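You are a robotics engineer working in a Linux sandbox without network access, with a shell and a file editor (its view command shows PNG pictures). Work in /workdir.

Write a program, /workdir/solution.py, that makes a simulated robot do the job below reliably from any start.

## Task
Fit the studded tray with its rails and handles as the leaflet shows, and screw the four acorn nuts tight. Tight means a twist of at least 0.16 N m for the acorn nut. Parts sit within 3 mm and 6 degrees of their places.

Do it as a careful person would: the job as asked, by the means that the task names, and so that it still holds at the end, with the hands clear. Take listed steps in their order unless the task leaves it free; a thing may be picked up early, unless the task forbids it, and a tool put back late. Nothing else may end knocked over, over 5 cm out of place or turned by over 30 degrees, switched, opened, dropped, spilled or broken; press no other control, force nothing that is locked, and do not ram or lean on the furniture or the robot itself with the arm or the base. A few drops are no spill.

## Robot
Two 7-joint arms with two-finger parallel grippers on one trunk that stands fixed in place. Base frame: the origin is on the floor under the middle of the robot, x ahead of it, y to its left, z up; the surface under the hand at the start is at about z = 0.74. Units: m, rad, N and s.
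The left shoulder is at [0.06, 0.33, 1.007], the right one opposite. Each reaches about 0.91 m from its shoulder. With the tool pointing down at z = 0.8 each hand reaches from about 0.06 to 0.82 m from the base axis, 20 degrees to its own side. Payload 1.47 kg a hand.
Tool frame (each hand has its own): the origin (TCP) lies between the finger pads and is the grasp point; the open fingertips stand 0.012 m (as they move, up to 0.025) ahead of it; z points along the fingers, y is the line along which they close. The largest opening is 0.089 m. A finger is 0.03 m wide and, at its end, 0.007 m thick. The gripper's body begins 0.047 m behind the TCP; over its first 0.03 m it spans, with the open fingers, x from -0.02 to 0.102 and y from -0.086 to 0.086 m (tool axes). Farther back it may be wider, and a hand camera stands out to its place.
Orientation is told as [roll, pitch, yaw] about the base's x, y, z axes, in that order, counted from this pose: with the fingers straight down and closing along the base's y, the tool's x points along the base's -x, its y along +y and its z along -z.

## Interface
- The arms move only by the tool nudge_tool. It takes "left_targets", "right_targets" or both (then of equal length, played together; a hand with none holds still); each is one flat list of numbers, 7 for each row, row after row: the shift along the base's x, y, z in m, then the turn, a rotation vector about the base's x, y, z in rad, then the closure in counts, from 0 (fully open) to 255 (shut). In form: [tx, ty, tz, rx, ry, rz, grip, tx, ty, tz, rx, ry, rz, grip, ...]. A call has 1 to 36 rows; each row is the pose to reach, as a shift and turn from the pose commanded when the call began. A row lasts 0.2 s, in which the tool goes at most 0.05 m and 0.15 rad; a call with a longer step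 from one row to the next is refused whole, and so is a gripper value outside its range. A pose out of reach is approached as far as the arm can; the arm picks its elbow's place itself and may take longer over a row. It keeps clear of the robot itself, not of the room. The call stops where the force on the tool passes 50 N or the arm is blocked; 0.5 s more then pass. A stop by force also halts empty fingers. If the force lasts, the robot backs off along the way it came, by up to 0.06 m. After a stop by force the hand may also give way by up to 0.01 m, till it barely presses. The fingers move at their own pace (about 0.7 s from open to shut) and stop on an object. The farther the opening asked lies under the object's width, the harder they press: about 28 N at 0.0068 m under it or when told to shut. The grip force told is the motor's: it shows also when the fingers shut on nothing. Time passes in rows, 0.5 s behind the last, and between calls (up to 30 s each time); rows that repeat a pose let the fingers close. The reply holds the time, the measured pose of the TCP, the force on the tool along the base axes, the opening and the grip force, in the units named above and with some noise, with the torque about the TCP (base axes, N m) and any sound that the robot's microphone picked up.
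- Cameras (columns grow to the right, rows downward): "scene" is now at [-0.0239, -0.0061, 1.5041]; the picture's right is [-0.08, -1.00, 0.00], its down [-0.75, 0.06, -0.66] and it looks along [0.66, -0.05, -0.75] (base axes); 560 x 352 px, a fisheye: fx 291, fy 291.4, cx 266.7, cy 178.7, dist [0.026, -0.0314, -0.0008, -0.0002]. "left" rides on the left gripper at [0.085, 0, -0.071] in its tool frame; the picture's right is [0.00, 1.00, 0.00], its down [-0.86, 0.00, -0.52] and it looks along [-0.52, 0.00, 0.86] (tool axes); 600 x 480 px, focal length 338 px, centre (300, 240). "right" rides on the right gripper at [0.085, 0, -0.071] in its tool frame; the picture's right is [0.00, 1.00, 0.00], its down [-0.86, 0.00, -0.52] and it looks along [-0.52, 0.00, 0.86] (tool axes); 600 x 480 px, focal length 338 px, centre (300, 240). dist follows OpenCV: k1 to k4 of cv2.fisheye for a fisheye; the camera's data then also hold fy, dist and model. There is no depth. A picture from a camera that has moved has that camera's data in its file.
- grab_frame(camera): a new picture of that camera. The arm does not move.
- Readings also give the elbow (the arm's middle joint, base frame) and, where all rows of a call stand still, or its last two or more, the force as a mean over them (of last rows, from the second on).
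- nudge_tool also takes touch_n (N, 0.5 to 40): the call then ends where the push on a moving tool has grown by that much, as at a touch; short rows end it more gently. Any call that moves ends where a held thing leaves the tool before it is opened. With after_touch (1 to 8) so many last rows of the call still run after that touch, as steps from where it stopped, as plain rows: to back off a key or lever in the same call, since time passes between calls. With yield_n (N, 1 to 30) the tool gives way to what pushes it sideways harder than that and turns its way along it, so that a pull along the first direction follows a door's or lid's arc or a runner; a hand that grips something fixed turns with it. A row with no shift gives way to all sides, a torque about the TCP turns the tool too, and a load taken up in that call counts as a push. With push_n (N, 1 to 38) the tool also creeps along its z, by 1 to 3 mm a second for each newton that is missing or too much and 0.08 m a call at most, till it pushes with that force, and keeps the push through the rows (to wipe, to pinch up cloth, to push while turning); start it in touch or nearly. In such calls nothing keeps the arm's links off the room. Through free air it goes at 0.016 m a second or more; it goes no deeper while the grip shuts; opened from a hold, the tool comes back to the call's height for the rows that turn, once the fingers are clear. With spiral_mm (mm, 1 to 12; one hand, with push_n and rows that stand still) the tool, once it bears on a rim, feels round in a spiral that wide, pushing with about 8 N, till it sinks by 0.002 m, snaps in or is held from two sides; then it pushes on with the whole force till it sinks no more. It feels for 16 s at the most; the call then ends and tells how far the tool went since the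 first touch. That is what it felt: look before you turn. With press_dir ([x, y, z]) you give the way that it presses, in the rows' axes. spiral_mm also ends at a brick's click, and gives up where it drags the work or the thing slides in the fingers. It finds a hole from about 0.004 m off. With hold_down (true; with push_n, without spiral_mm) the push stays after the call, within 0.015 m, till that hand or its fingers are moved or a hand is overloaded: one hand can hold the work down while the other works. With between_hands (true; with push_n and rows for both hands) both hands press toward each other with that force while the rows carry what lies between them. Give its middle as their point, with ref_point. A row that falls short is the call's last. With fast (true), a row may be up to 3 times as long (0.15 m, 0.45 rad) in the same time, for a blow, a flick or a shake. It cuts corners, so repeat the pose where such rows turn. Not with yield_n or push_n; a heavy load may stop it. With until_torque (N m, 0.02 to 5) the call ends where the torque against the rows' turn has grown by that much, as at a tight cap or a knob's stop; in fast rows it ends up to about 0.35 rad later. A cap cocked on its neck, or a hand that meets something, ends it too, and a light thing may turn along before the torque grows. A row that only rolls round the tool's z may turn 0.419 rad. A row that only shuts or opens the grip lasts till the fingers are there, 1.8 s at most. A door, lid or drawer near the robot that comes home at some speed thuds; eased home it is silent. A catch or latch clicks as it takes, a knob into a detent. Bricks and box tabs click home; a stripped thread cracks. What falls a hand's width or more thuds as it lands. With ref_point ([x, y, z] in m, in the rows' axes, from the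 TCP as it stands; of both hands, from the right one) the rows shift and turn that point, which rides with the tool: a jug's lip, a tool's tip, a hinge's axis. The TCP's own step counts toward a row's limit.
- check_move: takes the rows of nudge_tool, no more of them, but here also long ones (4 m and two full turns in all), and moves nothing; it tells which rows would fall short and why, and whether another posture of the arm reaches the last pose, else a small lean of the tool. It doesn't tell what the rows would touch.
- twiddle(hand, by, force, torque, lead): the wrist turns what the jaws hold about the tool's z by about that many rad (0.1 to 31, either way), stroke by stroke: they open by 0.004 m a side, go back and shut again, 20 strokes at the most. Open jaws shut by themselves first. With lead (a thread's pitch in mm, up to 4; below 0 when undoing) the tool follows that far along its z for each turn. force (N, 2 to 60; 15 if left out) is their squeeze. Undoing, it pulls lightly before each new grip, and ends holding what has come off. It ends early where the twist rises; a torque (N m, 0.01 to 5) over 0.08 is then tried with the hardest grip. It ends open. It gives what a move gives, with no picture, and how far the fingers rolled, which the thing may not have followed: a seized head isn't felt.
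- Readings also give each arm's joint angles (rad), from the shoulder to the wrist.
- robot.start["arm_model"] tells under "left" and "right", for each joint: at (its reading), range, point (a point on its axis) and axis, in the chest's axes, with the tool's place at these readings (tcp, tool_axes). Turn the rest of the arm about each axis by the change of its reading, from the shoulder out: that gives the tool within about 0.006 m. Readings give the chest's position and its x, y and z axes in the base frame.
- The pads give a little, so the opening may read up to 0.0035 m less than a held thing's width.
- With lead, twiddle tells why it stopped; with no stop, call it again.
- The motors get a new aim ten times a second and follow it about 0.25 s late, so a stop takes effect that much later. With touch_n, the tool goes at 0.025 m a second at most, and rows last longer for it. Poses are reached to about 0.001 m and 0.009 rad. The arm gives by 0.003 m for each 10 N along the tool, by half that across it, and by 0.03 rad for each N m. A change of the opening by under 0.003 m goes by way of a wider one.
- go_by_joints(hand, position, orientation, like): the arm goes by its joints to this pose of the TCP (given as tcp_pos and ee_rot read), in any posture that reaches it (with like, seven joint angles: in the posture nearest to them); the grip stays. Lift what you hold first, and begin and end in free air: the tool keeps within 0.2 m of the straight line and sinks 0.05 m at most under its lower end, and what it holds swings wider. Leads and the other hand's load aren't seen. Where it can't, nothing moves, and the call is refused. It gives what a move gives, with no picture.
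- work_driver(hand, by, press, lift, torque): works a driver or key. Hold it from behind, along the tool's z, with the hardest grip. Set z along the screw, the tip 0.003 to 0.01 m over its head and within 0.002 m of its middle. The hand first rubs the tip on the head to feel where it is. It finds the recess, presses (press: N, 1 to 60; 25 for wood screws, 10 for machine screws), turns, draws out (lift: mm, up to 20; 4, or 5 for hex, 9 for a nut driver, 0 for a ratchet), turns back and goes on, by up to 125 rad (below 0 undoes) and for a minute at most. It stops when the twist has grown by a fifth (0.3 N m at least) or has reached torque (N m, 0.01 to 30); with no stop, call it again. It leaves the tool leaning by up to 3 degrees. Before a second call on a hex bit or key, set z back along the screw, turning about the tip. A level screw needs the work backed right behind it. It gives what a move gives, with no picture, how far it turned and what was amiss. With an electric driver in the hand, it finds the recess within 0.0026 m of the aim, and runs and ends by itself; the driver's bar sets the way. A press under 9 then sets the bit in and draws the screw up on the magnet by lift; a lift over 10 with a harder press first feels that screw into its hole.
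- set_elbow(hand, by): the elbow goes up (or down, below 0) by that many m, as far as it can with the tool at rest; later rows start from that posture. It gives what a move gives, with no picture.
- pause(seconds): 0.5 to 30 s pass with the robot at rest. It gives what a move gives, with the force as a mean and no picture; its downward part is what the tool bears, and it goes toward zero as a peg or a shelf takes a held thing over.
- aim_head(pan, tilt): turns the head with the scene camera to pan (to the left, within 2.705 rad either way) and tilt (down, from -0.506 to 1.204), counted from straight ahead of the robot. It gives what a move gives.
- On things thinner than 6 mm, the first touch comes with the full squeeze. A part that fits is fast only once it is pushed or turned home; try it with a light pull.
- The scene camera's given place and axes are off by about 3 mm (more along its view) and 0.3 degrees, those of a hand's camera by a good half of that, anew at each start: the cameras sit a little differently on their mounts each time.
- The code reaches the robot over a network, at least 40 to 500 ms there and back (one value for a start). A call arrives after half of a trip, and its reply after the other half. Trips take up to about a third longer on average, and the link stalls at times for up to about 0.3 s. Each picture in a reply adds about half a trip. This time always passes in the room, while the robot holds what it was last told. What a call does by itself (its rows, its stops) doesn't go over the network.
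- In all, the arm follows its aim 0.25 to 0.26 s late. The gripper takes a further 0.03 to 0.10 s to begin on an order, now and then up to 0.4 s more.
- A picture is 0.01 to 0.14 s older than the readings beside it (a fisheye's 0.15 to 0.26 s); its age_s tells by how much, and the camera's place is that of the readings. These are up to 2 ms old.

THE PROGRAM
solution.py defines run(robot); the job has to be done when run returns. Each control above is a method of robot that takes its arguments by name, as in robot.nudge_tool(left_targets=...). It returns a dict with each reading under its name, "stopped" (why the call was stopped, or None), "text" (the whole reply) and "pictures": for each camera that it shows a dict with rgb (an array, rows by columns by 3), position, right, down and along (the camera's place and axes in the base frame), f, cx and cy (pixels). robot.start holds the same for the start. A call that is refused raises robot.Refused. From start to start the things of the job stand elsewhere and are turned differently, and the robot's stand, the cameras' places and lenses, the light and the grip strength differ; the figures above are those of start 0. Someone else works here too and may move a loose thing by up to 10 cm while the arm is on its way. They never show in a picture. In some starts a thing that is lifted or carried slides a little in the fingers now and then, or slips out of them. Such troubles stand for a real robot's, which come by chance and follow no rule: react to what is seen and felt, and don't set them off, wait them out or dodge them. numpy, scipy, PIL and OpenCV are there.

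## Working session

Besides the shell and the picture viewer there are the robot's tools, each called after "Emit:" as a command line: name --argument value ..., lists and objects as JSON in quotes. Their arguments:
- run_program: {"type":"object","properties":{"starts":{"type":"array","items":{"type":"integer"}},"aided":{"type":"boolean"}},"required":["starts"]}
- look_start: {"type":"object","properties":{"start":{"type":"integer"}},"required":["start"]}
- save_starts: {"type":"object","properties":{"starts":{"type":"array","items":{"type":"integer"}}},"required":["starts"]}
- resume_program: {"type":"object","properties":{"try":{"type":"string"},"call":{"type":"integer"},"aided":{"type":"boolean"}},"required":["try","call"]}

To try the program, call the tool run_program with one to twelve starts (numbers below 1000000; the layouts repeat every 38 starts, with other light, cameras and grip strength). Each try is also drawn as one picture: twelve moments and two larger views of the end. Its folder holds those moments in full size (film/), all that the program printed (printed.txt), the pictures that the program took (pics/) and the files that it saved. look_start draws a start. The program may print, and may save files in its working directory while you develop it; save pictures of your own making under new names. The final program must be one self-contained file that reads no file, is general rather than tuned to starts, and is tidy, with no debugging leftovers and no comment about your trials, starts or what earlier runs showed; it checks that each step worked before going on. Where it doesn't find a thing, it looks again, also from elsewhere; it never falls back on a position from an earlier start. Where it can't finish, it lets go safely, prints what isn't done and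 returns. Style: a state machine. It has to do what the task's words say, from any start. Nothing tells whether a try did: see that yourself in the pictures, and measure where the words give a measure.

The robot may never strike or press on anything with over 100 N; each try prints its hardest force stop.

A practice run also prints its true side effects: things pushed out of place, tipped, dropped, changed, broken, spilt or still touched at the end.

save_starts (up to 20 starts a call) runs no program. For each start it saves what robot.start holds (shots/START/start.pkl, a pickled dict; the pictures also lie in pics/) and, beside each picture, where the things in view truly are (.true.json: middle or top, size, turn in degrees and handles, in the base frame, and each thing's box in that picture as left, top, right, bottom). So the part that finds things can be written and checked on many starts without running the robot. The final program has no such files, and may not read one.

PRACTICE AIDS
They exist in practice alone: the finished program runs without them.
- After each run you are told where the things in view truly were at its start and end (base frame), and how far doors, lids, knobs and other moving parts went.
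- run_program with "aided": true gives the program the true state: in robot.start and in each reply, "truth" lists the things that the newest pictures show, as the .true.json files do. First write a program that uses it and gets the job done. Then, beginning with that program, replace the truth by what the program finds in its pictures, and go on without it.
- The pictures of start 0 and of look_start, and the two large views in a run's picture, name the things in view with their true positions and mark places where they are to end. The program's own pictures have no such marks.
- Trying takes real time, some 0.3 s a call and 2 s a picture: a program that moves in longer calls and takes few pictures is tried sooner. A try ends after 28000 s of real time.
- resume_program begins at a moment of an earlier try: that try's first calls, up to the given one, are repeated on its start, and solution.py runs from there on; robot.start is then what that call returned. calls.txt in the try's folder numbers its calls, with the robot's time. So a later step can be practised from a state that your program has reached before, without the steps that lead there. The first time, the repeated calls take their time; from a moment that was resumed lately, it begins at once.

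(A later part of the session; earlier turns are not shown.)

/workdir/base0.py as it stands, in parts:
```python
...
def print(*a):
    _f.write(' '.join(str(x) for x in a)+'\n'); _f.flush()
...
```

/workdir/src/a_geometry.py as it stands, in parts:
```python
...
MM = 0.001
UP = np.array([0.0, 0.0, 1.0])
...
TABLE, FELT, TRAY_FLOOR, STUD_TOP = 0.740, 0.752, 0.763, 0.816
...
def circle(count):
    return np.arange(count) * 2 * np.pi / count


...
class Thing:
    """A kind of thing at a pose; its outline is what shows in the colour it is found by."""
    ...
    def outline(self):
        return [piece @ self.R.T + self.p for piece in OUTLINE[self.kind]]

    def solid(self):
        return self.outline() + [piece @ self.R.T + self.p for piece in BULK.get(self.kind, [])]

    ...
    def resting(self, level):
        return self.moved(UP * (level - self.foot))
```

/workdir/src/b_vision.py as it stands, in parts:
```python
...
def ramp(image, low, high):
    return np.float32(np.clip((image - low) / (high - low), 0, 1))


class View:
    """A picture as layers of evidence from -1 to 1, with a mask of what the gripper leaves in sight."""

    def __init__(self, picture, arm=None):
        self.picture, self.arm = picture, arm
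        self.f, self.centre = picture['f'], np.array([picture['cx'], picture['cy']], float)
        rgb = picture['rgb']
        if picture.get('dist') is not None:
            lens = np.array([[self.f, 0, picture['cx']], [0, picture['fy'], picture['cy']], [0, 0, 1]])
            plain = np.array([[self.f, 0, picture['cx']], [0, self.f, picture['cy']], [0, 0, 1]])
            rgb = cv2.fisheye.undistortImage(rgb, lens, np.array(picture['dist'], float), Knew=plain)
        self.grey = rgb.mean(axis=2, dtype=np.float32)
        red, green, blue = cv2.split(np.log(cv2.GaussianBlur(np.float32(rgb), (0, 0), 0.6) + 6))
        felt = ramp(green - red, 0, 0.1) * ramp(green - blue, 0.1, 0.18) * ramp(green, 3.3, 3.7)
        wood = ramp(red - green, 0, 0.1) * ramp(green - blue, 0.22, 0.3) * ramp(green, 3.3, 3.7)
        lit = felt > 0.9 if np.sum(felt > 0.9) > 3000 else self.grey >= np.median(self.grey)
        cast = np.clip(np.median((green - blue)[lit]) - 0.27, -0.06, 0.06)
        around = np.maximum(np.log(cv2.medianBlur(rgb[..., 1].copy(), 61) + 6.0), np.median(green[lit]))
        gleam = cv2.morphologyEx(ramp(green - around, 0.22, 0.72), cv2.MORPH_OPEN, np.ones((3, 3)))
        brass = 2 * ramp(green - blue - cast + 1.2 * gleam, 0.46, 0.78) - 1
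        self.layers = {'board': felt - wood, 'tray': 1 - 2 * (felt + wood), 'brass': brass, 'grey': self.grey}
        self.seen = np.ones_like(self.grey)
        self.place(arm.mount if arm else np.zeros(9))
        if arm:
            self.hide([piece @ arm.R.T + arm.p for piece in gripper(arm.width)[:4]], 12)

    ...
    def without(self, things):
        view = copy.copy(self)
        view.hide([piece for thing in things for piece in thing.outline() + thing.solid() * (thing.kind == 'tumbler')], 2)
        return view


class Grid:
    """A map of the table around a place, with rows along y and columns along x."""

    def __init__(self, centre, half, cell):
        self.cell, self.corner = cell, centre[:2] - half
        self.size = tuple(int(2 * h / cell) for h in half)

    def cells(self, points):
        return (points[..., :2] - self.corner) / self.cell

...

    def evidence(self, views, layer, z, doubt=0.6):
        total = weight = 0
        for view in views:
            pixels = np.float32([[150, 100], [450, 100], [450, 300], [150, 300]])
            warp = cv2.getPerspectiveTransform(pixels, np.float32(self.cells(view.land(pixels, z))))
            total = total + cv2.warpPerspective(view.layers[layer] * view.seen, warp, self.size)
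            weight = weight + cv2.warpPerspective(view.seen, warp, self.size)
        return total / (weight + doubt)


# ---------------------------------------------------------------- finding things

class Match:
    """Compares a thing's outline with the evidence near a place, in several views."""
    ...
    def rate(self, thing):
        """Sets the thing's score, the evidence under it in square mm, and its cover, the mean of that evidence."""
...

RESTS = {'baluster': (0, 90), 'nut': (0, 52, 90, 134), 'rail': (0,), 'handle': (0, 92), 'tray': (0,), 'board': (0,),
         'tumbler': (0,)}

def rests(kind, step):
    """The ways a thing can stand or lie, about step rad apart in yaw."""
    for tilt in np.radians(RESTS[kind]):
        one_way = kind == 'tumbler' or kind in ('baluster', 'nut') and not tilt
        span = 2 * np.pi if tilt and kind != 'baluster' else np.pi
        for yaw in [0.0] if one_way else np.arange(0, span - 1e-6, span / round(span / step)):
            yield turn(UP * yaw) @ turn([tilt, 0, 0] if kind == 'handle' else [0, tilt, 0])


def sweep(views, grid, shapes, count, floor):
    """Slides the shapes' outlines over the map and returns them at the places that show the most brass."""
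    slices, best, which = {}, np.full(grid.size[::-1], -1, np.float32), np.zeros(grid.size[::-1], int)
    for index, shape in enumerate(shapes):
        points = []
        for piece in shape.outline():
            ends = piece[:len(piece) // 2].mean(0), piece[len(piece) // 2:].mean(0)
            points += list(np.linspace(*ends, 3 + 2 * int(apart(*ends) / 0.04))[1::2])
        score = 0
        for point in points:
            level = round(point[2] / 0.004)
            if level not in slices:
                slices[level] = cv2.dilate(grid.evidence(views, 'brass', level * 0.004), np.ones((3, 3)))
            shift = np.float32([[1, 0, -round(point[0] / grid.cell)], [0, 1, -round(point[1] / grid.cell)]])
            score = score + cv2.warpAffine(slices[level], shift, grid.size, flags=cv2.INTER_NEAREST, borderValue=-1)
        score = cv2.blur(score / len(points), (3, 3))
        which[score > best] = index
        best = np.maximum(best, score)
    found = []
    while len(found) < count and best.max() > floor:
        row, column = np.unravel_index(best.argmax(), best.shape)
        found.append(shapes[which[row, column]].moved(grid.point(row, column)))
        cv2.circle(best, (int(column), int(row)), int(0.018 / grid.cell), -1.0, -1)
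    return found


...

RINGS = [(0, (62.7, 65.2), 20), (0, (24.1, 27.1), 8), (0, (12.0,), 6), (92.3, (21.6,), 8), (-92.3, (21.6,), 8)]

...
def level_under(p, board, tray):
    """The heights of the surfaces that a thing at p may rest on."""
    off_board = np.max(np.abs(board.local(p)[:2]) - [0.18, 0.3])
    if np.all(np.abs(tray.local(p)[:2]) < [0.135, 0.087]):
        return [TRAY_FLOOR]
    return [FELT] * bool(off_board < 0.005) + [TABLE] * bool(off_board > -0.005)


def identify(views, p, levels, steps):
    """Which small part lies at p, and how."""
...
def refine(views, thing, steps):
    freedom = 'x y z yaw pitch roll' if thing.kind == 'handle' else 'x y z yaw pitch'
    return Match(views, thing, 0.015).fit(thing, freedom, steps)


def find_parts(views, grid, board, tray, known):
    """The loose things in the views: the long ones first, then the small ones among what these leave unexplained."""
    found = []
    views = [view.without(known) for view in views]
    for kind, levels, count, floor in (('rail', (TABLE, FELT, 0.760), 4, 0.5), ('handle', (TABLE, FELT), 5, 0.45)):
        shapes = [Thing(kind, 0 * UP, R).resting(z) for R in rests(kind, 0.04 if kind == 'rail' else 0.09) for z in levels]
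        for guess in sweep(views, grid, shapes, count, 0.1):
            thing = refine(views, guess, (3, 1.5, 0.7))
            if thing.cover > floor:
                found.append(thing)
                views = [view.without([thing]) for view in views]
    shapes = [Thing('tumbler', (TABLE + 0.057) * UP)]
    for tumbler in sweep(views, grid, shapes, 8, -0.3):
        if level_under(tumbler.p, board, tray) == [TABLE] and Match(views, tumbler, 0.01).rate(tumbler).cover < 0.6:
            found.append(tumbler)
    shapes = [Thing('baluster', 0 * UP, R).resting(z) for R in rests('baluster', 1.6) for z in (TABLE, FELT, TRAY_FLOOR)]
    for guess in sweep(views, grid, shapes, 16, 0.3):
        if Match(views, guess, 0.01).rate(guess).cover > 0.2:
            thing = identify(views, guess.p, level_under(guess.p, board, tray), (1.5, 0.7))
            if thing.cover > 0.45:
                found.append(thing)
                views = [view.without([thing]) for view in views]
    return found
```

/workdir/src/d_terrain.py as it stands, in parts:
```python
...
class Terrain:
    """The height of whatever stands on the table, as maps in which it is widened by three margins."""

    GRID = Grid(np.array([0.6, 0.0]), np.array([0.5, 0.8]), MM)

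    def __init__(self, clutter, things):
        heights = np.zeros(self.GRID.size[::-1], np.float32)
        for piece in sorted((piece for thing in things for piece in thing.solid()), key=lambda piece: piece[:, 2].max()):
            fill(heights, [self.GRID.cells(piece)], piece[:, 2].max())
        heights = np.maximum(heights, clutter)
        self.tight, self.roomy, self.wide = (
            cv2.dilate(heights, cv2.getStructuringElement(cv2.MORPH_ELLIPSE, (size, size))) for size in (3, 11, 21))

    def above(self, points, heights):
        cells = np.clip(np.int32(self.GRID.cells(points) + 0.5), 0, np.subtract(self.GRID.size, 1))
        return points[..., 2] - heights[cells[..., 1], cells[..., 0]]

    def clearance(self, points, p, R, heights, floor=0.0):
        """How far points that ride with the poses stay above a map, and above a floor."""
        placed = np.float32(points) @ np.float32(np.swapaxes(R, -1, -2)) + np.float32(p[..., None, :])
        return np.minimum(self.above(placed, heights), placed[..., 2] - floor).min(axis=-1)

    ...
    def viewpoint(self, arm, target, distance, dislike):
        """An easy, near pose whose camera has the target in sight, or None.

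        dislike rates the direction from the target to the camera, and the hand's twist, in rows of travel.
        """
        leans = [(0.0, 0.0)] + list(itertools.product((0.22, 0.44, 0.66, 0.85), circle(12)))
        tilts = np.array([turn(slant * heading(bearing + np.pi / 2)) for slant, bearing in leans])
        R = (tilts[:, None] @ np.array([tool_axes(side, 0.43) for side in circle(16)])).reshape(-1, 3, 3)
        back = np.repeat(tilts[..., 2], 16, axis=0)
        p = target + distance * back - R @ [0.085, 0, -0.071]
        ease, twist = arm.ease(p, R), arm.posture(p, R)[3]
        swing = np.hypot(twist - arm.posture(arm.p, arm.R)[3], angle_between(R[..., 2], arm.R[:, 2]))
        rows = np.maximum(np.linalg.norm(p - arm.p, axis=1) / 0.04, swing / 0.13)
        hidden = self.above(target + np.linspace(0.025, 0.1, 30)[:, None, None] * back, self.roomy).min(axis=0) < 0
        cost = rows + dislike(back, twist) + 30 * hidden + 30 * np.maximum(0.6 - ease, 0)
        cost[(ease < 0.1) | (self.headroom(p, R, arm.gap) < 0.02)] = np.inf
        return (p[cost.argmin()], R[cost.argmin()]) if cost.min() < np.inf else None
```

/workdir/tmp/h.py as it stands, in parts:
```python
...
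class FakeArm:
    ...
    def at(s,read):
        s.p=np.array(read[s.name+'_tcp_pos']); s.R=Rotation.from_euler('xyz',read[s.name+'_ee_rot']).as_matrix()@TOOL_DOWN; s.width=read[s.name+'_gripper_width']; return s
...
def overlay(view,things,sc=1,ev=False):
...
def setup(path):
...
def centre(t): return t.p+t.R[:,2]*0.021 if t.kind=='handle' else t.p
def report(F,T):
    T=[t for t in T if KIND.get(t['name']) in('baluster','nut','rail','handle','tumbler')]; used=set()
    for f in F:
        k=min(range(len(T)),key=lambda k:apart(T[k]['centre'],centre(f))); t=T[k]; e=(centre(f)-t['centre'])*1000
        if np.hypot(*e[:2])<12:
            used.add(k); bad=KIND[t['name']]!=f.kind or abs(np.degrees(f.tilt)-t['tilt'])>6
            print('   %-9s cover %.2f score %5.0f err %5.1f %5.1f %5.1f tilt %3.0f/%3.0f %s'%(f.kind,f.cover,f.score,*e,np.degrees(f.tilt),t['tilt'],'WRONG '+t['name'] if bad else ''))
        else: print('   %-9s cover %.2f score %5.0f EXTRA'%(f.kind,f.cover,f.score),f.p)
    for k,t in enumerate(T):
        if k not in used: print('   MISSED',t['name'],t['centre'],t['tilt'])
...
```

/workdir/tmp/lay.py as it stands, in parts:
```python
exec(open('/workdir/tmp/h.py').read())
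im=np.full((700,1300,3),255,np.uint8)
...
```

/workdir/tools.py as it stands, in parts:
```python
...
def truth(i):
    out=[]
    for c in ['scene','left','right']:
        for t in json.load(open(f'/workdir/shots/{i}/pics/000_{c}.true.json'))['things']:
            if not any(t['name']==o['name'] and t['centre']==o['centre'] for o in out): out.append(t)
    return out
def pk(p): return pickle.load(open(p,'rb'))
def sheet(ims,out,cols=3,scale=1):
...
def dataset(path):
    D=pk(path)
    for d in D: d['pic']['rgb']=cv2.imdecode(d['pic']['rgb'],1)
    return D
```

```bash
cd /workdir
python - <<'EOF'
s=open('tmp/h.py').read()
s=s.replace("SETS=[","SURV=[('014',n) for n in (8,10,17,22,23,14,6,12)]+[('015',36),('015',30)]\nSETS=[")
open('tmp/h.py','w').write(s)
s=open('src/b_vision.py').read()
s=s.replace("ramp(green - blue, 0.22, 0.3) * ramp(green, 3.3, 3.7)","ramp(green - blue, 0.17, 0.25) * ramp(green, 3.3, 3.7)")
open('src/b_vision.py','w').write(s)
EOF
cat > tmp/t7.py <<'EOF'
exec(open('/workdir/tmp/h.py').read())
D,A,S,b,tr=setup('runs/014_start8/data.pkl')
ims=[]
for k in (7,8,9,10):
    v=S[k]; ims+=[v.picture['rgb'],overlay(v,[],1,'tray')]
sheet(ims,'tmp/a.png',4,0.75)
EOF
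python tmp/t7.py
```

```text
(no output)
```

View /workdir/tmp/a.png

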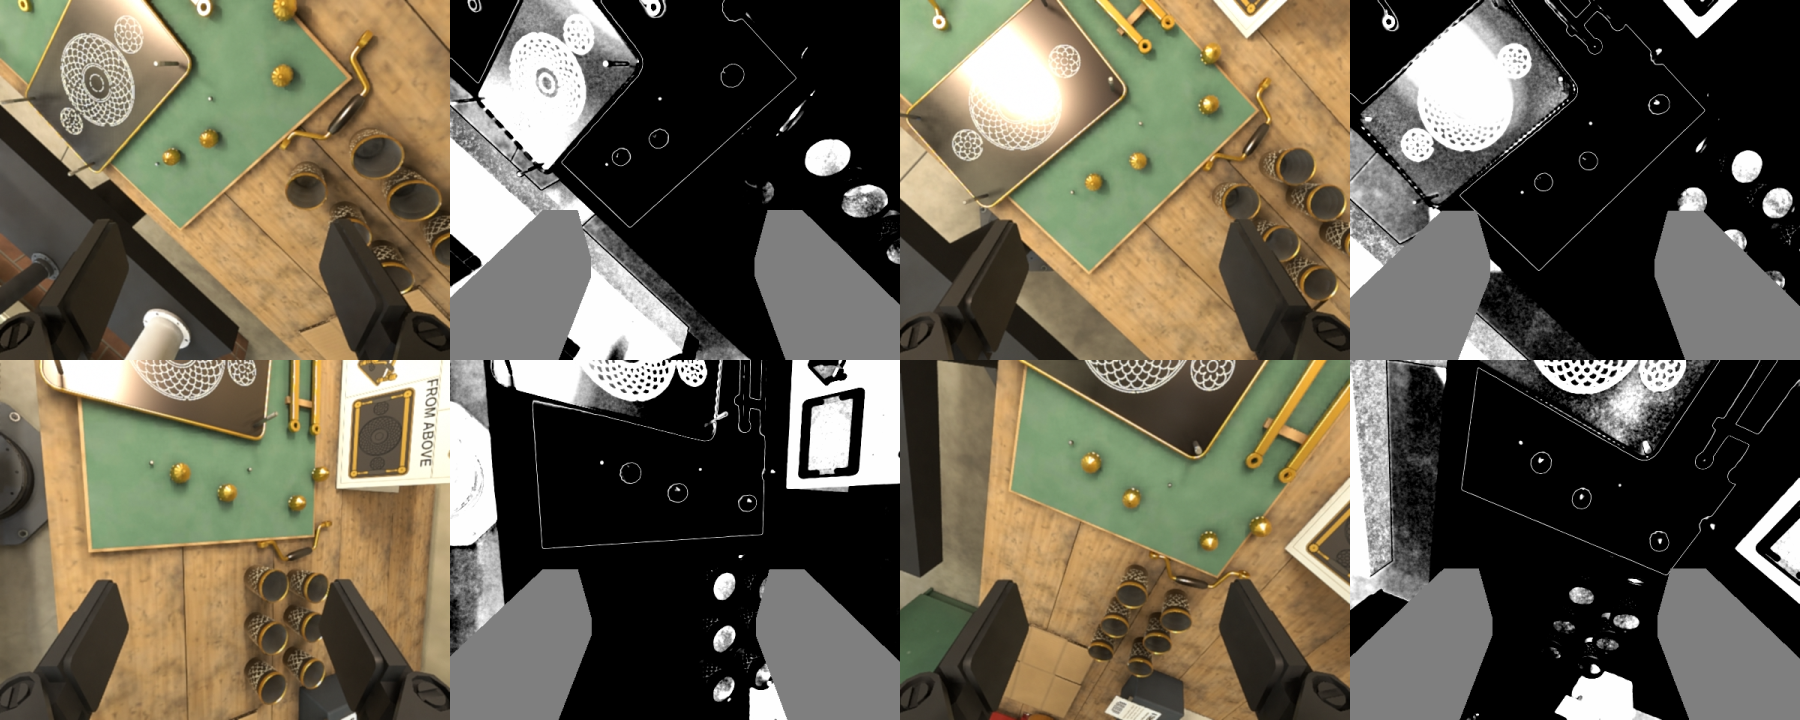

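```bash
cd /workdir && sed -i 's/ramp(green - blue, 0.17, 0.25)/ramp(green - blue, 0.2, 0.28)/' src/b_vision.py && cat > tmp/cache.py <<'EOF'
exec(open('/workdir/tmp/h.py').read())
import pickle
out={}
for r,st in SURV:
    D,A,S,b,tr=setup(f'runs/{r}_start{st}/data.pkl'); T=truth(st%38); t=[t for t in T if t['name']=='studded tray'][0]
    out[st]=(r,{k:a.mount for k,a in A.items()},(b.p,b.R),(tr.p,tr.R))
    print(st,tr.score,tr.cover,np.round((tr.p-t['centre'])[:2]*1000,1),*[np.round(a.mount*1000,1) for a in A.values()])
pickle.dump(out,open('tmp/cache.pkl','wb'))
EOF
python tmp/cache.py; cat >> tmp/h.py <<'EOF'
def quick(st):
    r,m,b,tr=pk('/workdir/tmp/cache.pkl')[st]; D=dataset(f'/workdir/runs/{r}_start{st}/data.pkl'); A={n:FakeArm(n) for n in m}
    for n in m: A[n].mount=m[n]
    for d in D[1:]: d['view']=View(d['pic'],A[d['hand']].at(d['read']))
    return D,[d['view'] for d in D if d['tag']=='survey'],Thing('board',*b),Thing('tray',*tr)
def topdown(m): return np.ascontiguousarray(np.swapaxes(m,0,1)[::-1,::-1])
EOF
cat > tmp/t7.py <<'EOF'
exec(open('/workdir/tmp/h.py').read())
ims=[]
for r,st in SURV[:9]:
    D,S,b,tr=quick(st); g=Grid(b.p,np.array([0.3,0.5]),1.7*MM)
    e=g.evidence(S,'brass',0.76); w=0
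    ims.append(topdown(np.uint8(127+127*e)))
sheet(ims,'tmp/a.png',3)
EOF
python tmp/t7.py
```

```text
8 515 149 [ 0.6 -0.5] [ 0.1  2.   1.  -2.9 -0.3 -3.6 -0.1 -0.6 -1.2] [ 0.6  2.6 -0.2 -1.2  0.2 -6.   0.1  0.6 -1.7]
10 507 129 [0.3 0.9] [ 0.9 -1.1  1.4  0.7 -0.6  1.   0.6  0.1 -1.4] [-0.3 -0.8 -0.4  3.1  2.9  1.5 -0.6 -0.1 -0.2]
17 517 134 [0.5 0.2] [-0.8  0.7 -2.3  1.   1.6  2.2  0.2 -0.4 -1.6] [ 1.3 -0.5  1.9 -1.  -2.   3.6 -0.2  0.4 -0.2]
22 522 140 [0.6 0.4] [ 0.5 -0.2 -0.6  5.   0.7 -0.4  0.5 -0.4 -1.5] [-0.2  1.7  1.  -1.5 -0.5 -0.6 -0.5  0.4 -0.2]
23 464 119 [-0.2  0.4] [ 1.1  1.8 -1.1  1.5  0.5  3.9  0.   0.4 -0.9] [-0.1 -0.5 -4.4 -0.1 -2.5  2.2 -0.  -0.4 -1. ]
14 533 148 [-0.2 -0.5] [-0.4  1.2 -0.4  1.3 -0.3 -0.3 -0.5 -0.1 -1.1] [ 1.3  0.2 -1.3  0.3 -0.5 -0.2  0.5  0.1 -0.4]
6 540 150 [ 0.6 -0.3] [-0.9  0.6  0.5  0.3 -1.1 -0.6  0.5 -0.5 -1.8] [ 0.4  0.6 -1.2  2.7  0.7  0.8 -0.5  0.5 -0.7]
12 532 154 [0.1 0.7] [-1.2  0.4 -0.2  3.3 -0.   2.2  0.2  0.4 -1.3] [ 0.6 -1.3 -0.1 -0.6 -2.1 -1.5 -0.2 -0.4 -0.5]
36 518 142 [-0.4  1.3] [ 0.7  0.  -1.7  1.9 -0.6  0.7  0.2  0.4 -1.4] [-1.1  2.3  0.2 -1.4 -2.2  1.2 -0.2 -0.4 -0.1]
30 501 140 [-0.4 -0.4] [ 0.   1.9 -1.5  3.2 -3.3 -5.4 -0.6 -0.1 -1.5] [-0.8  2.1 -0.7  1.5  1.1  2.   0.6  0.1 -0.5]
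```

View /workdir/tmp/a.png

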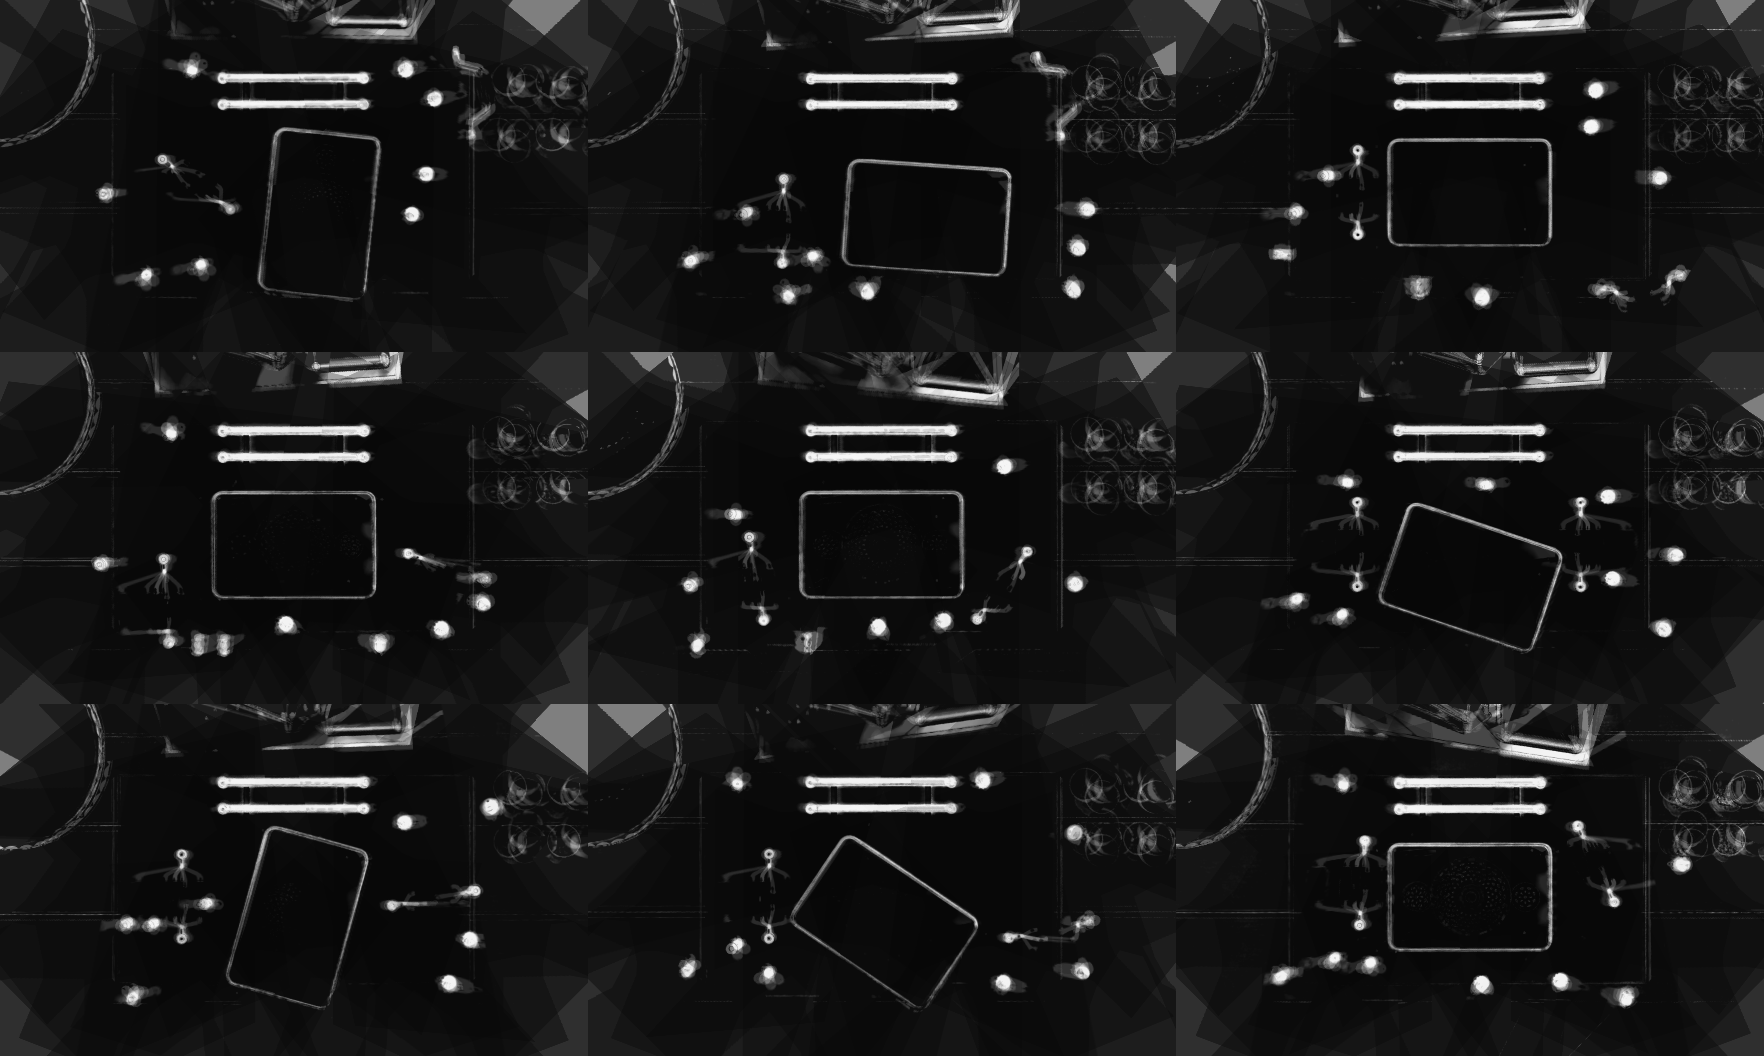

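```bash
cd /workdir && python - <<'EOF'
s=open('src/b_vision.py').read()
s=s.replace("""        self.layers = {'board': felt - wood, 'tray': 1 - 2 * (felt + wood), 'brass': brass, 'grey': self.grey}
""","""        bare = felt + wood * ramp(green - np.median(green[lit]), -0.55, -0.35) * (brass < 0)
        self.layers = {'board': felt - wood, 'tray': 1 - 2 * (felt + wood), 'brass': brass, 'grey': self.grey,
                       'bare': cv2.morphologyEx(bare, cv2.MORPH_CLOSE, np.ones((3, 3))) - 0.25}
""")
open('src/b_vision.py','w').write(s)
EOF
cat > tmp/t7.py <<'EOF'
exec(open('/workdir/tmp/h.py').read())
ims=[]
for r,st in SURV[:9]:
    D,S,b,tr=quick(st); g=Grid(b.p,np.array([0.36,0.6]),4*MM); t0=time.time()
    H=np.zeros(g.size[::-1],np.float32); alive=True
    for z in (0.785,0.8,0.82,0.84,0.86,0.88,0.9,0.92):
        e=g.evidence(S,'bare',z); occ=cv2.morphologyEx(np.uint8(e<-0.05),cv2.MORPH_OPEN,np.ones((2,2)))>0
        alive=alive&occ
        H[alive]=z
    im=cv2.applyColorMap(np.uint8(np.clip((H-0.76)*1500,0,255)),cv2.COLORMAP_JET)[...,::-1].copy(); im=cv2.resize(im,None,fx=2,fy=2,interpolation=0)
    cv2.polylines(im,[np.int32(cv2.convexHull(np.float32(g.cells(b.solid()[1])*2)))],True,(255,255,255))
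    for t in truth(st):
        if t['name']=='tumbler': cv2.circle(im,np.int32(g.cells(np.array(t['centre']))*2),12,(255,255,255))
    ims.append(topdown(im))
print(time.time()-t0)
sheet(ims,'tmp/a.png',3)
EOF
python tmp/t7.py
```

```text
0.2886521816253662
```

View /workdir/tmp/a.png

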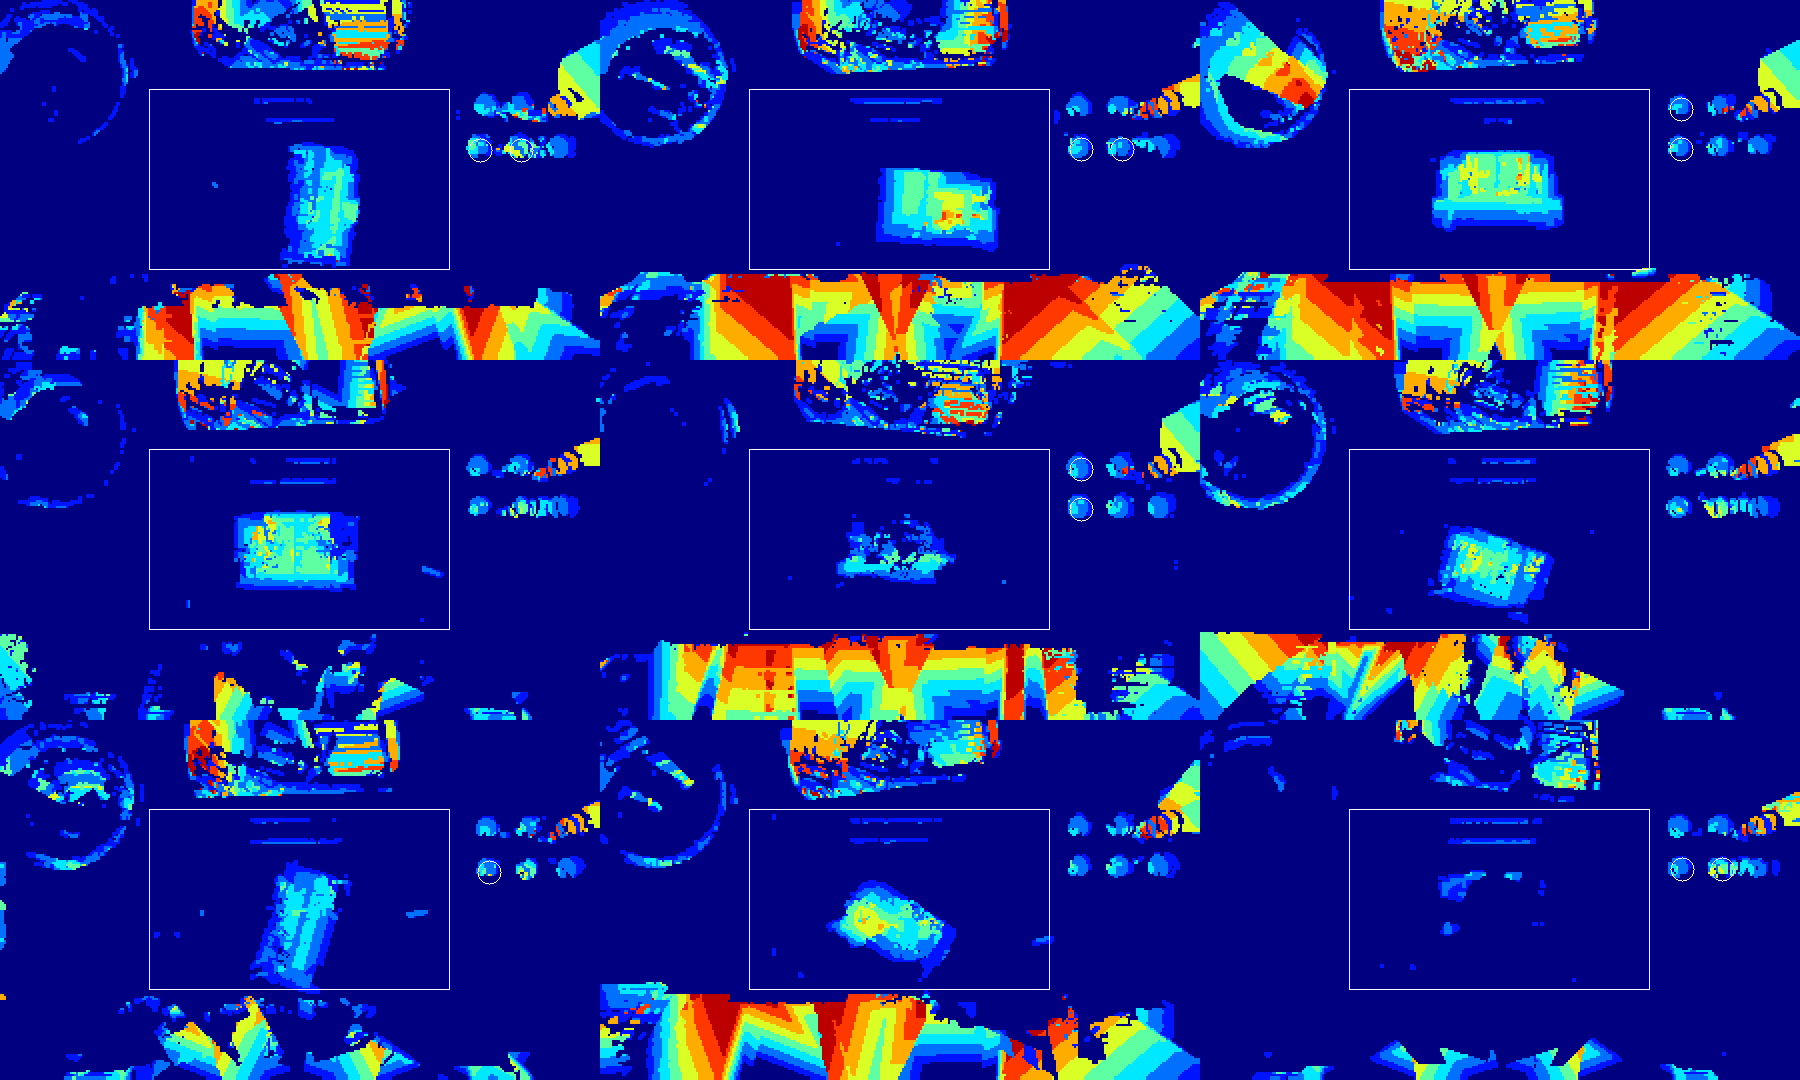

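```bash
cd /workdir && python - <<'EOF'
s=open('src/b_vision.py').read()
a=s.index("        felt = ramp(green - red"); e=s.index("        self.seen = np.ones_like")
s=s[:a]+'''        felt = ramp(green - red, 0, 0.1) * ramp(green - blue, 0.1, 0.18) * ramp(green, 3.3, 3.7)
        lit = most(felt > 0.9, self.grey >= np.median(self.grey))
        cast = np.clip(np.median((green - blue)[lit]) - 0.27, -0.06, 0.06)
        around = np.maximum(np.log(cv2.medianBlur(rgb[..., 1].copy(), 61) + 6.0), np.median(green[lit]))
        gleam = cv2.morphologyEx(ramp(green - around, 0.22, 0.72), cv2.MORPH_OPEN, np.ones((3, 3)))
        brass = 2 * ramp(green - blue - cast + 1.2 * gleam, 0.46, 0.78) - 1
        brown = most((red - green > 0.1) & (green - blue - cast > 0.28) & (green > np.median(green[lit]) - 0.4), lit)
        wood = ramp(green - np.median(green[brown]), -0.65, -0.45)
        for hue in (red - green, green - blue):
            wood = wood * ramp(np.abs(hue - np.median(hue[brown])), 0.14, 0.08)
        self.layers = {'board': felt - wood, 'tray': 1 - 2 * np.minimum(felt + wood, 1), 'brass': brass, 'grey': self.grey}
'''+s[e:]
s=s.replace('''class View:
''','''def most(mask, otherwise):
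    return mask if np.count_nonzero(mask) > 3000 else otherwise


class View:
''')
s=s.replace("for piece in thing.outline() + thing.solid() * (thing.kind == 'tumbler')], 2)","for piece in thing.outline()], 2)")
s=s.replace("""'tray': (0,), 'board': (0,),
         'tumbler': (0,)}""","""'tray': (0,), 'board': (0,)}""").replace("kind == 'tumbler' or kind in","kind in")
s=s.replace('''RINGS = [''','''def disc(size):
    return cv2.getStructuringElement(cv2.MORPH_ELLIPSE, (size, size))


def find_clutter(views, board):
    """A map of heights for what stands beside the board: low things, and wide ones that may rise behind their front."""
    grid = Grid(SPACE.middle, SPACE.half, 4 * MM)
    local = np.moveaxis(board.local(grid.points()), -1, 0)
    beside = (local[0] > -0.15) & ((local[0] > 0.19) | (abs(local[1]) > 0.31))
    low, wide = (cv2.morphologyEx(np.uint8(beside & (cv2.blur(grid.evidence(views, 'tray', z), (3, 3)) > 0.2)),
                                  cv2.MORPH_OPEN, disc(size)) for z, size in ((0.785, 6), (0.745, 19)))
    depth = np.cumsum(cv2.dilate(wide, disc(5)), axis=1) * grid.cell
    heights = np.maximum(np.minimum(TABLE + 3 * depth, 1.05), np.where(cv2.dilate(low, disc(3)), 0.802, TABLE))
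    return cv2.resize(np.float32(heights), SPACE.size, interpolation=cv2.INTER_NEAREST)


RINGS = [''')
s=s.replace('''        self.cell, self.corner = cell, centre[:2] - half
        self.size = tuple(int(2 * h / cell) for h in half)
''','''        self.middle, self.half, self.cell = np.array(middle[:2]), np.array(half), cell
        self.corner = self.middle - self.half
        self.size = tuple(round(2 * h / cell) for h in half)
''').replace("def __init__(self, centre, half, cell):","def __init__(self, middle, half, cell):")
s=s.replace('''    def evidence(self, views''','''    def points(self):
        rows, columns = np.indices(self.size[::-1])
        return np.dstack([self.corner + self.cell * np.dstack([columns, rows]), 0 * rows])

    def lookup(self, values, points):
        cells = np.clip(np.int32(self.cells(points) + 0.5), 0, np.subtract(self.size, 1))
        return values[cells[..., 1], cells[..., 0]]

    def evidence(self, views''')
s=s.replace('''        return total / (weight + doubt)
''','''        return total / (weight + doubt)


SPACE = Grid((0.6, 0.0), (0.5, 0.8), MM)
''')
open('src/b_vision.py','w').write(s)
s=open('src/d_terrain.py').read()
s=s.replace('''    GRID = Grid(np.array([0.6, 0.0]), np.array([0.5, 0.8]), MM)

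''','').replace("self.GRID","SPACE").replace('''(
            cv2.dilate(heights, cv2.getStructuringElement(cv2.MORPH_ELLIPSE, (size, size))) for size in (3, 11, 21))''',"(cv2.dilate(heights, disc(size)) for size in (3, 11, 21))")
a=s.index("    def above("); e=s.index("    def clearance")
s=s[:a]+s[e:]
s=s.replace("np.minimum(self.above(placed, heights), placed[..., 2] - floor).min(axis=-1)","np.min(placed[..., 2] - np.maximum(SPACE.lookup(heights, placed), floor), axis=-1)")
s=s.replace("""        hidden = self.above(target + np.linspace(0.025, 0.1, 30)[:, None, None] * back, self.roomy).min(axis=0) < 0
""","""        sight = target + np.linspace(0.025, 0.1, 30)[:, None, None] * back
        hidden = np.any(sight[..., 2] < SPACE.lookup(self.roomy, sight), axis=0)
""")
open('src/d_terrain.py','w').write(s)
EOF
cat > tmp/t7.py <<'EOF'
exec(open('/workdir/tmp/h.py').read())
ims=[]
for r,st in SURV[:9]:
    D,S,b,tr=quick(st); t0=time.time()
    H=find_clutter(S,b); g=Grid(b.p,(0.36,0.6),2*MM); H=SPACE.lookup(H,g.points())
    im=cv2.applyColorMap(np.uint8(np.clip((H-0.74)*1000,0,255)),cv2.COLORMAP_JET)[...,::-1].copy()
    im=np.uint8(0.6*im+0.4*(127+127*g.evidence(S,'tray',0.76))[...,None])
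    cv2.polylines(im,[np.int32(cv2.convexHull(np.float32(g.cells(b.solid()[1]))))],True,(255,255,255))
    for t in truth(st):
        if t['name']=='tumbler': cv2.circle(im,np.int32(g.cells(np.array(t['centre']))),12,(255,255,255))
    ims.append(topdown(im))
print(time.time()-t0)
sheet(ims,'tmp/a.png',3,0.8)
EOF
python tmp/t7.py
```

```text
0.19114303588867188
```

View /workdir/tmp/a.png

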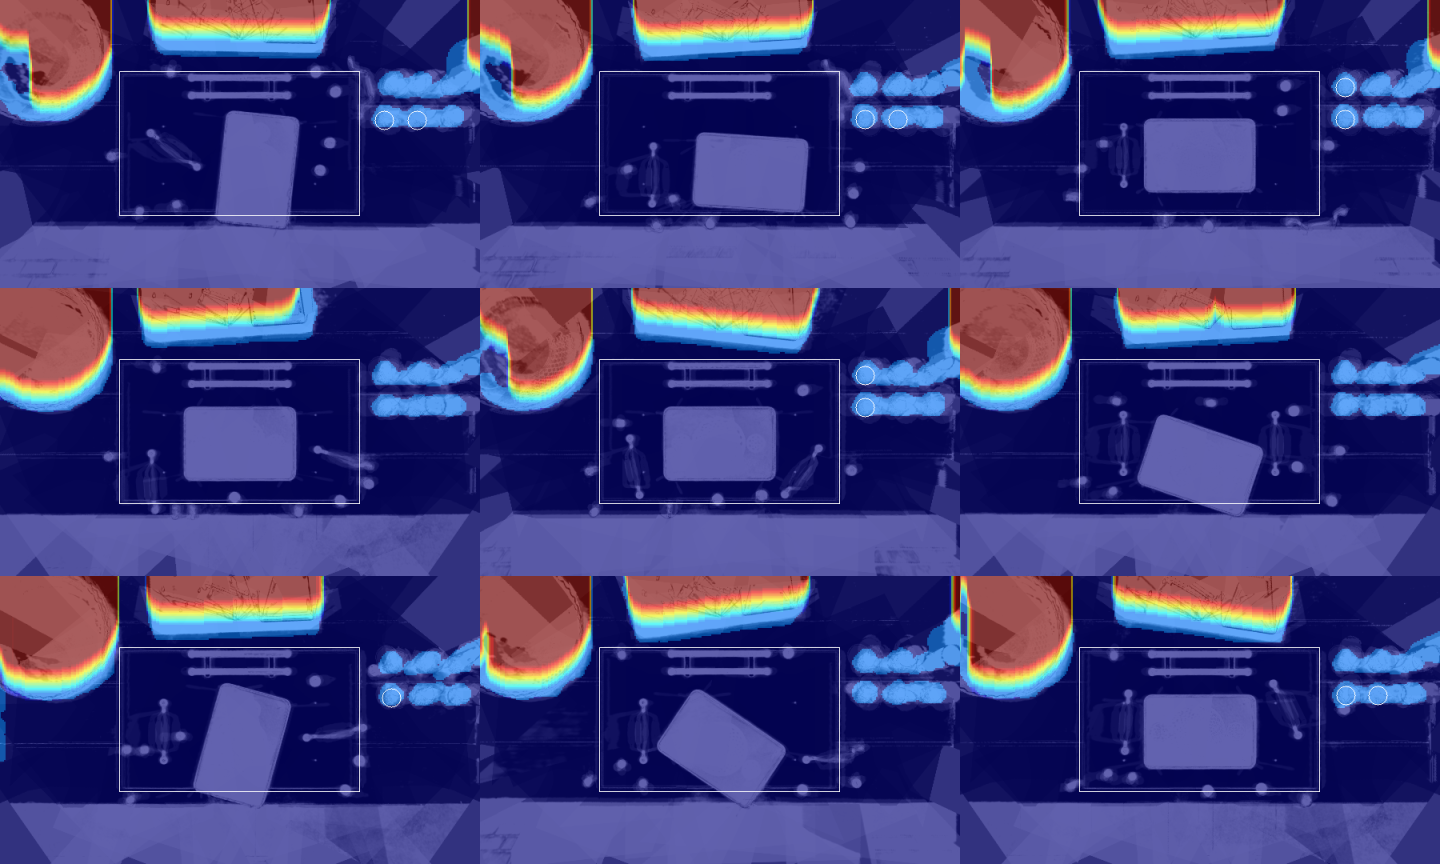

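```bash
cd /workdir && python - <<'EOF'
s=open('src/b_vision.py').read()
a=s.index("def find_clutter"); e=s.index("RINGS = [")
s=s[:a]+'''def find_clutter(views, board):
    """A map of heights for what stands around the board: low things, and wide ones behind it that lean back."""
    grid = Grid(SPACE.middle, SPACE.half, 4 * MM)
    x, y, _ = np.moveaxis(board.local(grid.points()), -1, 0)
    behind, beside = (x > 0.19) & (abs(y) < 0.32), (x > -0.15) & (abs(y) > 0.31)
    low, wide = (cv2.morphologyEx(np.uint8(area & (cv2.blur(grid.evidence(views, 'tray', z), (3, 3)) > 0.2)),
                                  cv2.MORPH_OPEN, disc(size))
                 for area, z, size in ((behind | beside, 0.785, 7), (behind, 0.745, 19)))
    depth = np.cumsum(cv2.dilate(wide, disc(5)), axis=1) * grid.cell
    heights = np.maximum(np.minimum(TABLE + 3 * depth, 1.05), np.where(cv2.dilate(low, disc(3)), 0.802, TABLE))
    return cv2.resize(np.float32(heights), SPACE.size, interpolation=cv2.INTER_NEAREST)


'''+s[e:]
a=s.index("def find_parts")
s=s[:a]+'''def find_parts(views, board, tray, clutter, known):
    """The loose parts in the views: the long ones first, then the small ones among what these leave unexplained."""
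    grid = Grid(board.p + [0.02, 0, 0], (0.28, 0.52), 2 * MM)
    free = (SPACE.lookup(clutter, grid.points()) < FELT) & (board.local(grid.points())[..., 0] > -0.24)
    found, views = [], [view.without(known) for view in views]
    for kind, step, levels, count, floor in (('rail', 0.04, (TABLE, FELT, 0.760), 4, 0.6), ('handle', 0.09, (TABLE, FELT), 6, 0.3)):
        shapes = [Thing(kind, 0 * UP, R).resting(z) for R in rests(kind, step) for z in levels]
        for guess in sweep(views, grid, free, shapes, count, 0.0):
            thing = refine(views, guess, (3, 1.5, 0.7))
            print(kind, round(guess.score,2), round(thing.cover,2), round(thing.score), thing.p-board.p) if VERBOSE else 0  #DEV
            if thing.cover > floor:
                found.append(thing)
                views = [view.without([thing]) for view in views]
    shapes = [Thing('baluster', 0 * UP, R).resting(z) for R in rests('baluster', 1.6) for z in (TABLE, FELT, TRAY_FLOOR)]
    for guess in sweep(views, grid, free, shapes, 20, 0.0):
        if Match(views, guess, 0.01).rate(guess).cover > -0.2:
            thing = identify(views, guess.p, level_under(guess.p, board, tray), (1.5,))
            print(thing.kind, round(guess.cover,2), round(thing.cover,2), round(thing.score), thing.p-board.p) if VERBOSE else 0  #DEV
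            if thing.cover > 0.15:
                found.append(thing)
                views = [view.without([thing]) for view in views]
    return found
VERBOSE = 0  #DEV
'''
s=s.replace("def sweep(views, grid, shapes, count, floor):","def sweep(views, grid, free, shapes, count, floor):")
s=s.replace("    found = []\n    while len(found) < count","    found, best = [], np.where(free, best, -1)\n    while len(found) < count")
open('src/b_vision.py','w').write(s)
s=open('tmp/h.py').read()
s=s.replace("in('baluster','nut','rail','handle','tumbler')]; used","in('baluster','nut','rail','handle')]; used")
s=s.replace("            print('   %-9s cover %.2f score %5.0f err","            if bad or f.cover<0.5 or np.abs(e).max()>3: print('   %-9s cover %.2f score %5.0f err")
open('tmp/h.py','w').write(s)
EOF
cat > tmp/t3.py <<'EOF'
exec(open('/workdir/tmp/h.py').read())
for r,st in SURV[int(sys.argv[1])::2]:
    D,S,b,tr=quick(st); T=truth(st%38)
    t0=time.time(); F=find_parts(S,b,tr,find_clutter(S,b),[]); print(st,'%.1fs'%(time.time()-t0),len(F))
    report(F,T)
EOF
export OMP_NUM_THREADS=1; (python tmp/t3.py 0 > tmp/o0 2>&1 & python tmp/t3.py 1 > tmp/o1 2>&1; wait); cat tmp/o0 tmp/o1
```

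```text
8 35.2s 17
   rail      cover 0.60 score 23169 err   2.0  -0.8  -3.0 tilt   0/  0 
   handle    cover 0.40 score  3090 err   1.0  -1.3  -0.8 tilt  95/ 92 
   handle    cover 0.67 score  6189 EXTRA [0.6815 0.0843 0.7575]
   baluster  cover 0.49 score  2940 EXTRA [0.6795 0.203  0.761 ]
   baluster  cover 0.51 score  1788 EXTRA [0.6795 0.2345 0.761 ]
   baluster  cover 0.46 score   866 EXTRA [0.68   0.1745 0.761 ]
   baluster  cover 0.34 score  1286 EXTRA [0.6795 0.0775 0.761 ]
   baluster  cover 0.19 score   400 EXTRA [0.6805 0.104  0.761 ]
   baluster  cover 0.18 score   114 EXTRA [0.6795 0.065  0.761 ]
   baluster  cover 0.44 score  1273 err   1.5  -0.5   0.0 tilt   0/  0 
   MISSED arched handle [0.498, 0.294, 0.777] 0
   MISSED side rail [0.677, 0.13, 0.764] 0
17 23.6s 13
   baluster  cover 0.70 score  3427 EXTRA [ 0.7315 -0.1955  0.749 ]
23 19.5s 12
   handle    cover 0.47 score  4104 err   0.0   0.0   0.0 tilt   0/  0 
   handle    cover 0.49 score  4745 err  -0.1   0.5  -0.8 tilt   1/  0 
6 19.8s 12
   rail      cover 0.63 score 20430 err   2.5  -0.2  -3.7 tilt   2/  0 
   rail      cover 0.69 score 22145 err   2.5   0.0  -3.0 tilt   1/  0 
   handle    cover 0.35 score  3874 err   0.5  -0.5   0.0 tilt   0/  0 
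   handle    cover 0.47 score  4460 err   0.8  -0.5   0.2 tilt   1/  0 
36 24.3s 14
   rail      cover 0.79 score 25901 err   1.3   1.5  -3.6 tilt   1/  0 
   rail      cover 0.78 score 24651 err   4.0   1.5  -8.0 tilt   1/  0 
   handle    cover 0.48 score  3907 EXTRA [ 0.779 -0.154  0.761]
   handle    cover 0.40 score  2374 EXTRA [ 0.7873 -0.0884  0.7533]
10 19.7s 13
   handle    cover 0.48 score  5290 err   0.2   0.7  -0.7 tilt   0/  0 
   baluster  cover 0.31 score  1509 err   1.0   1.0   0.0 tilt   0/  0 
   baluster  cover 0.61 score  2358 EXTRA [ 0.8285 -0.184   0.754 ]
22 22.3s 12
   rail      cover 0.70 score 22857 err   2.3   1.0  -3.6 tilt   1/  0 
   handle    cover 0.49 score  4747 err   0.6   0.7  -0.4 tilt   5/  5 
14 23.4s 13
   rail      cover 0.68 score 21362 err  -1.5  -1.2   3.0 tilt   1/  0 
   handle    cover 0.49 score  5675 err  -0.5  -1.0   0.0 tilt   0/  0 
   handle    cover 0.45 score  4839 err   0.2  -0.3   0.0 tilt   0/  0 
   nut       cover 0.61 score  1860 EXTRA [ 0.93   -0.292   0.7553]
12 22.4s 15
   handle    cover 0.30 score  3123 err   0.2   0.7  -0.7 tilt   0/  0 
   handle    cover 0.71 score  8014 EXTRA [ 0.6365 -0.0223  0.7552]
   handle    cover 0.45 score  4031 err   0.1   0.6  -0.3 tilt   6/  5 
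   handle    cover 0.61 score  4280 err   1.7  -5.1  -1.0 tilt  25/  0 WRONG side rail
   baluster  cover 0.35 score  2011 EXTRA [ 0.6345 -0.174   0.761 ]
   baluster  cover 0.22 score   332 EXTRA [ 0.6355 -0.1575  0.761 ]
   nut       cover 0.45 score  1334 err   0.5   0.5  -0.3 tilt 134/134 
30 25.3s 12
   handle    cover 0.39 score  4564 err  -0.2  -0.8   0.1 tilt   0/  0 
   handle    cover 0.35 score  3490 err  -0.7  -1.0  -0.7 tilt   0/  0 
   baluster  cover 0.50 score  2697 err  -0.0  -0.5   0.0 tilt   0/  0 
   baluster  cover 0.42 score  2030 err  -0.5  -1.0   0.0 tilt   0/  0 
```

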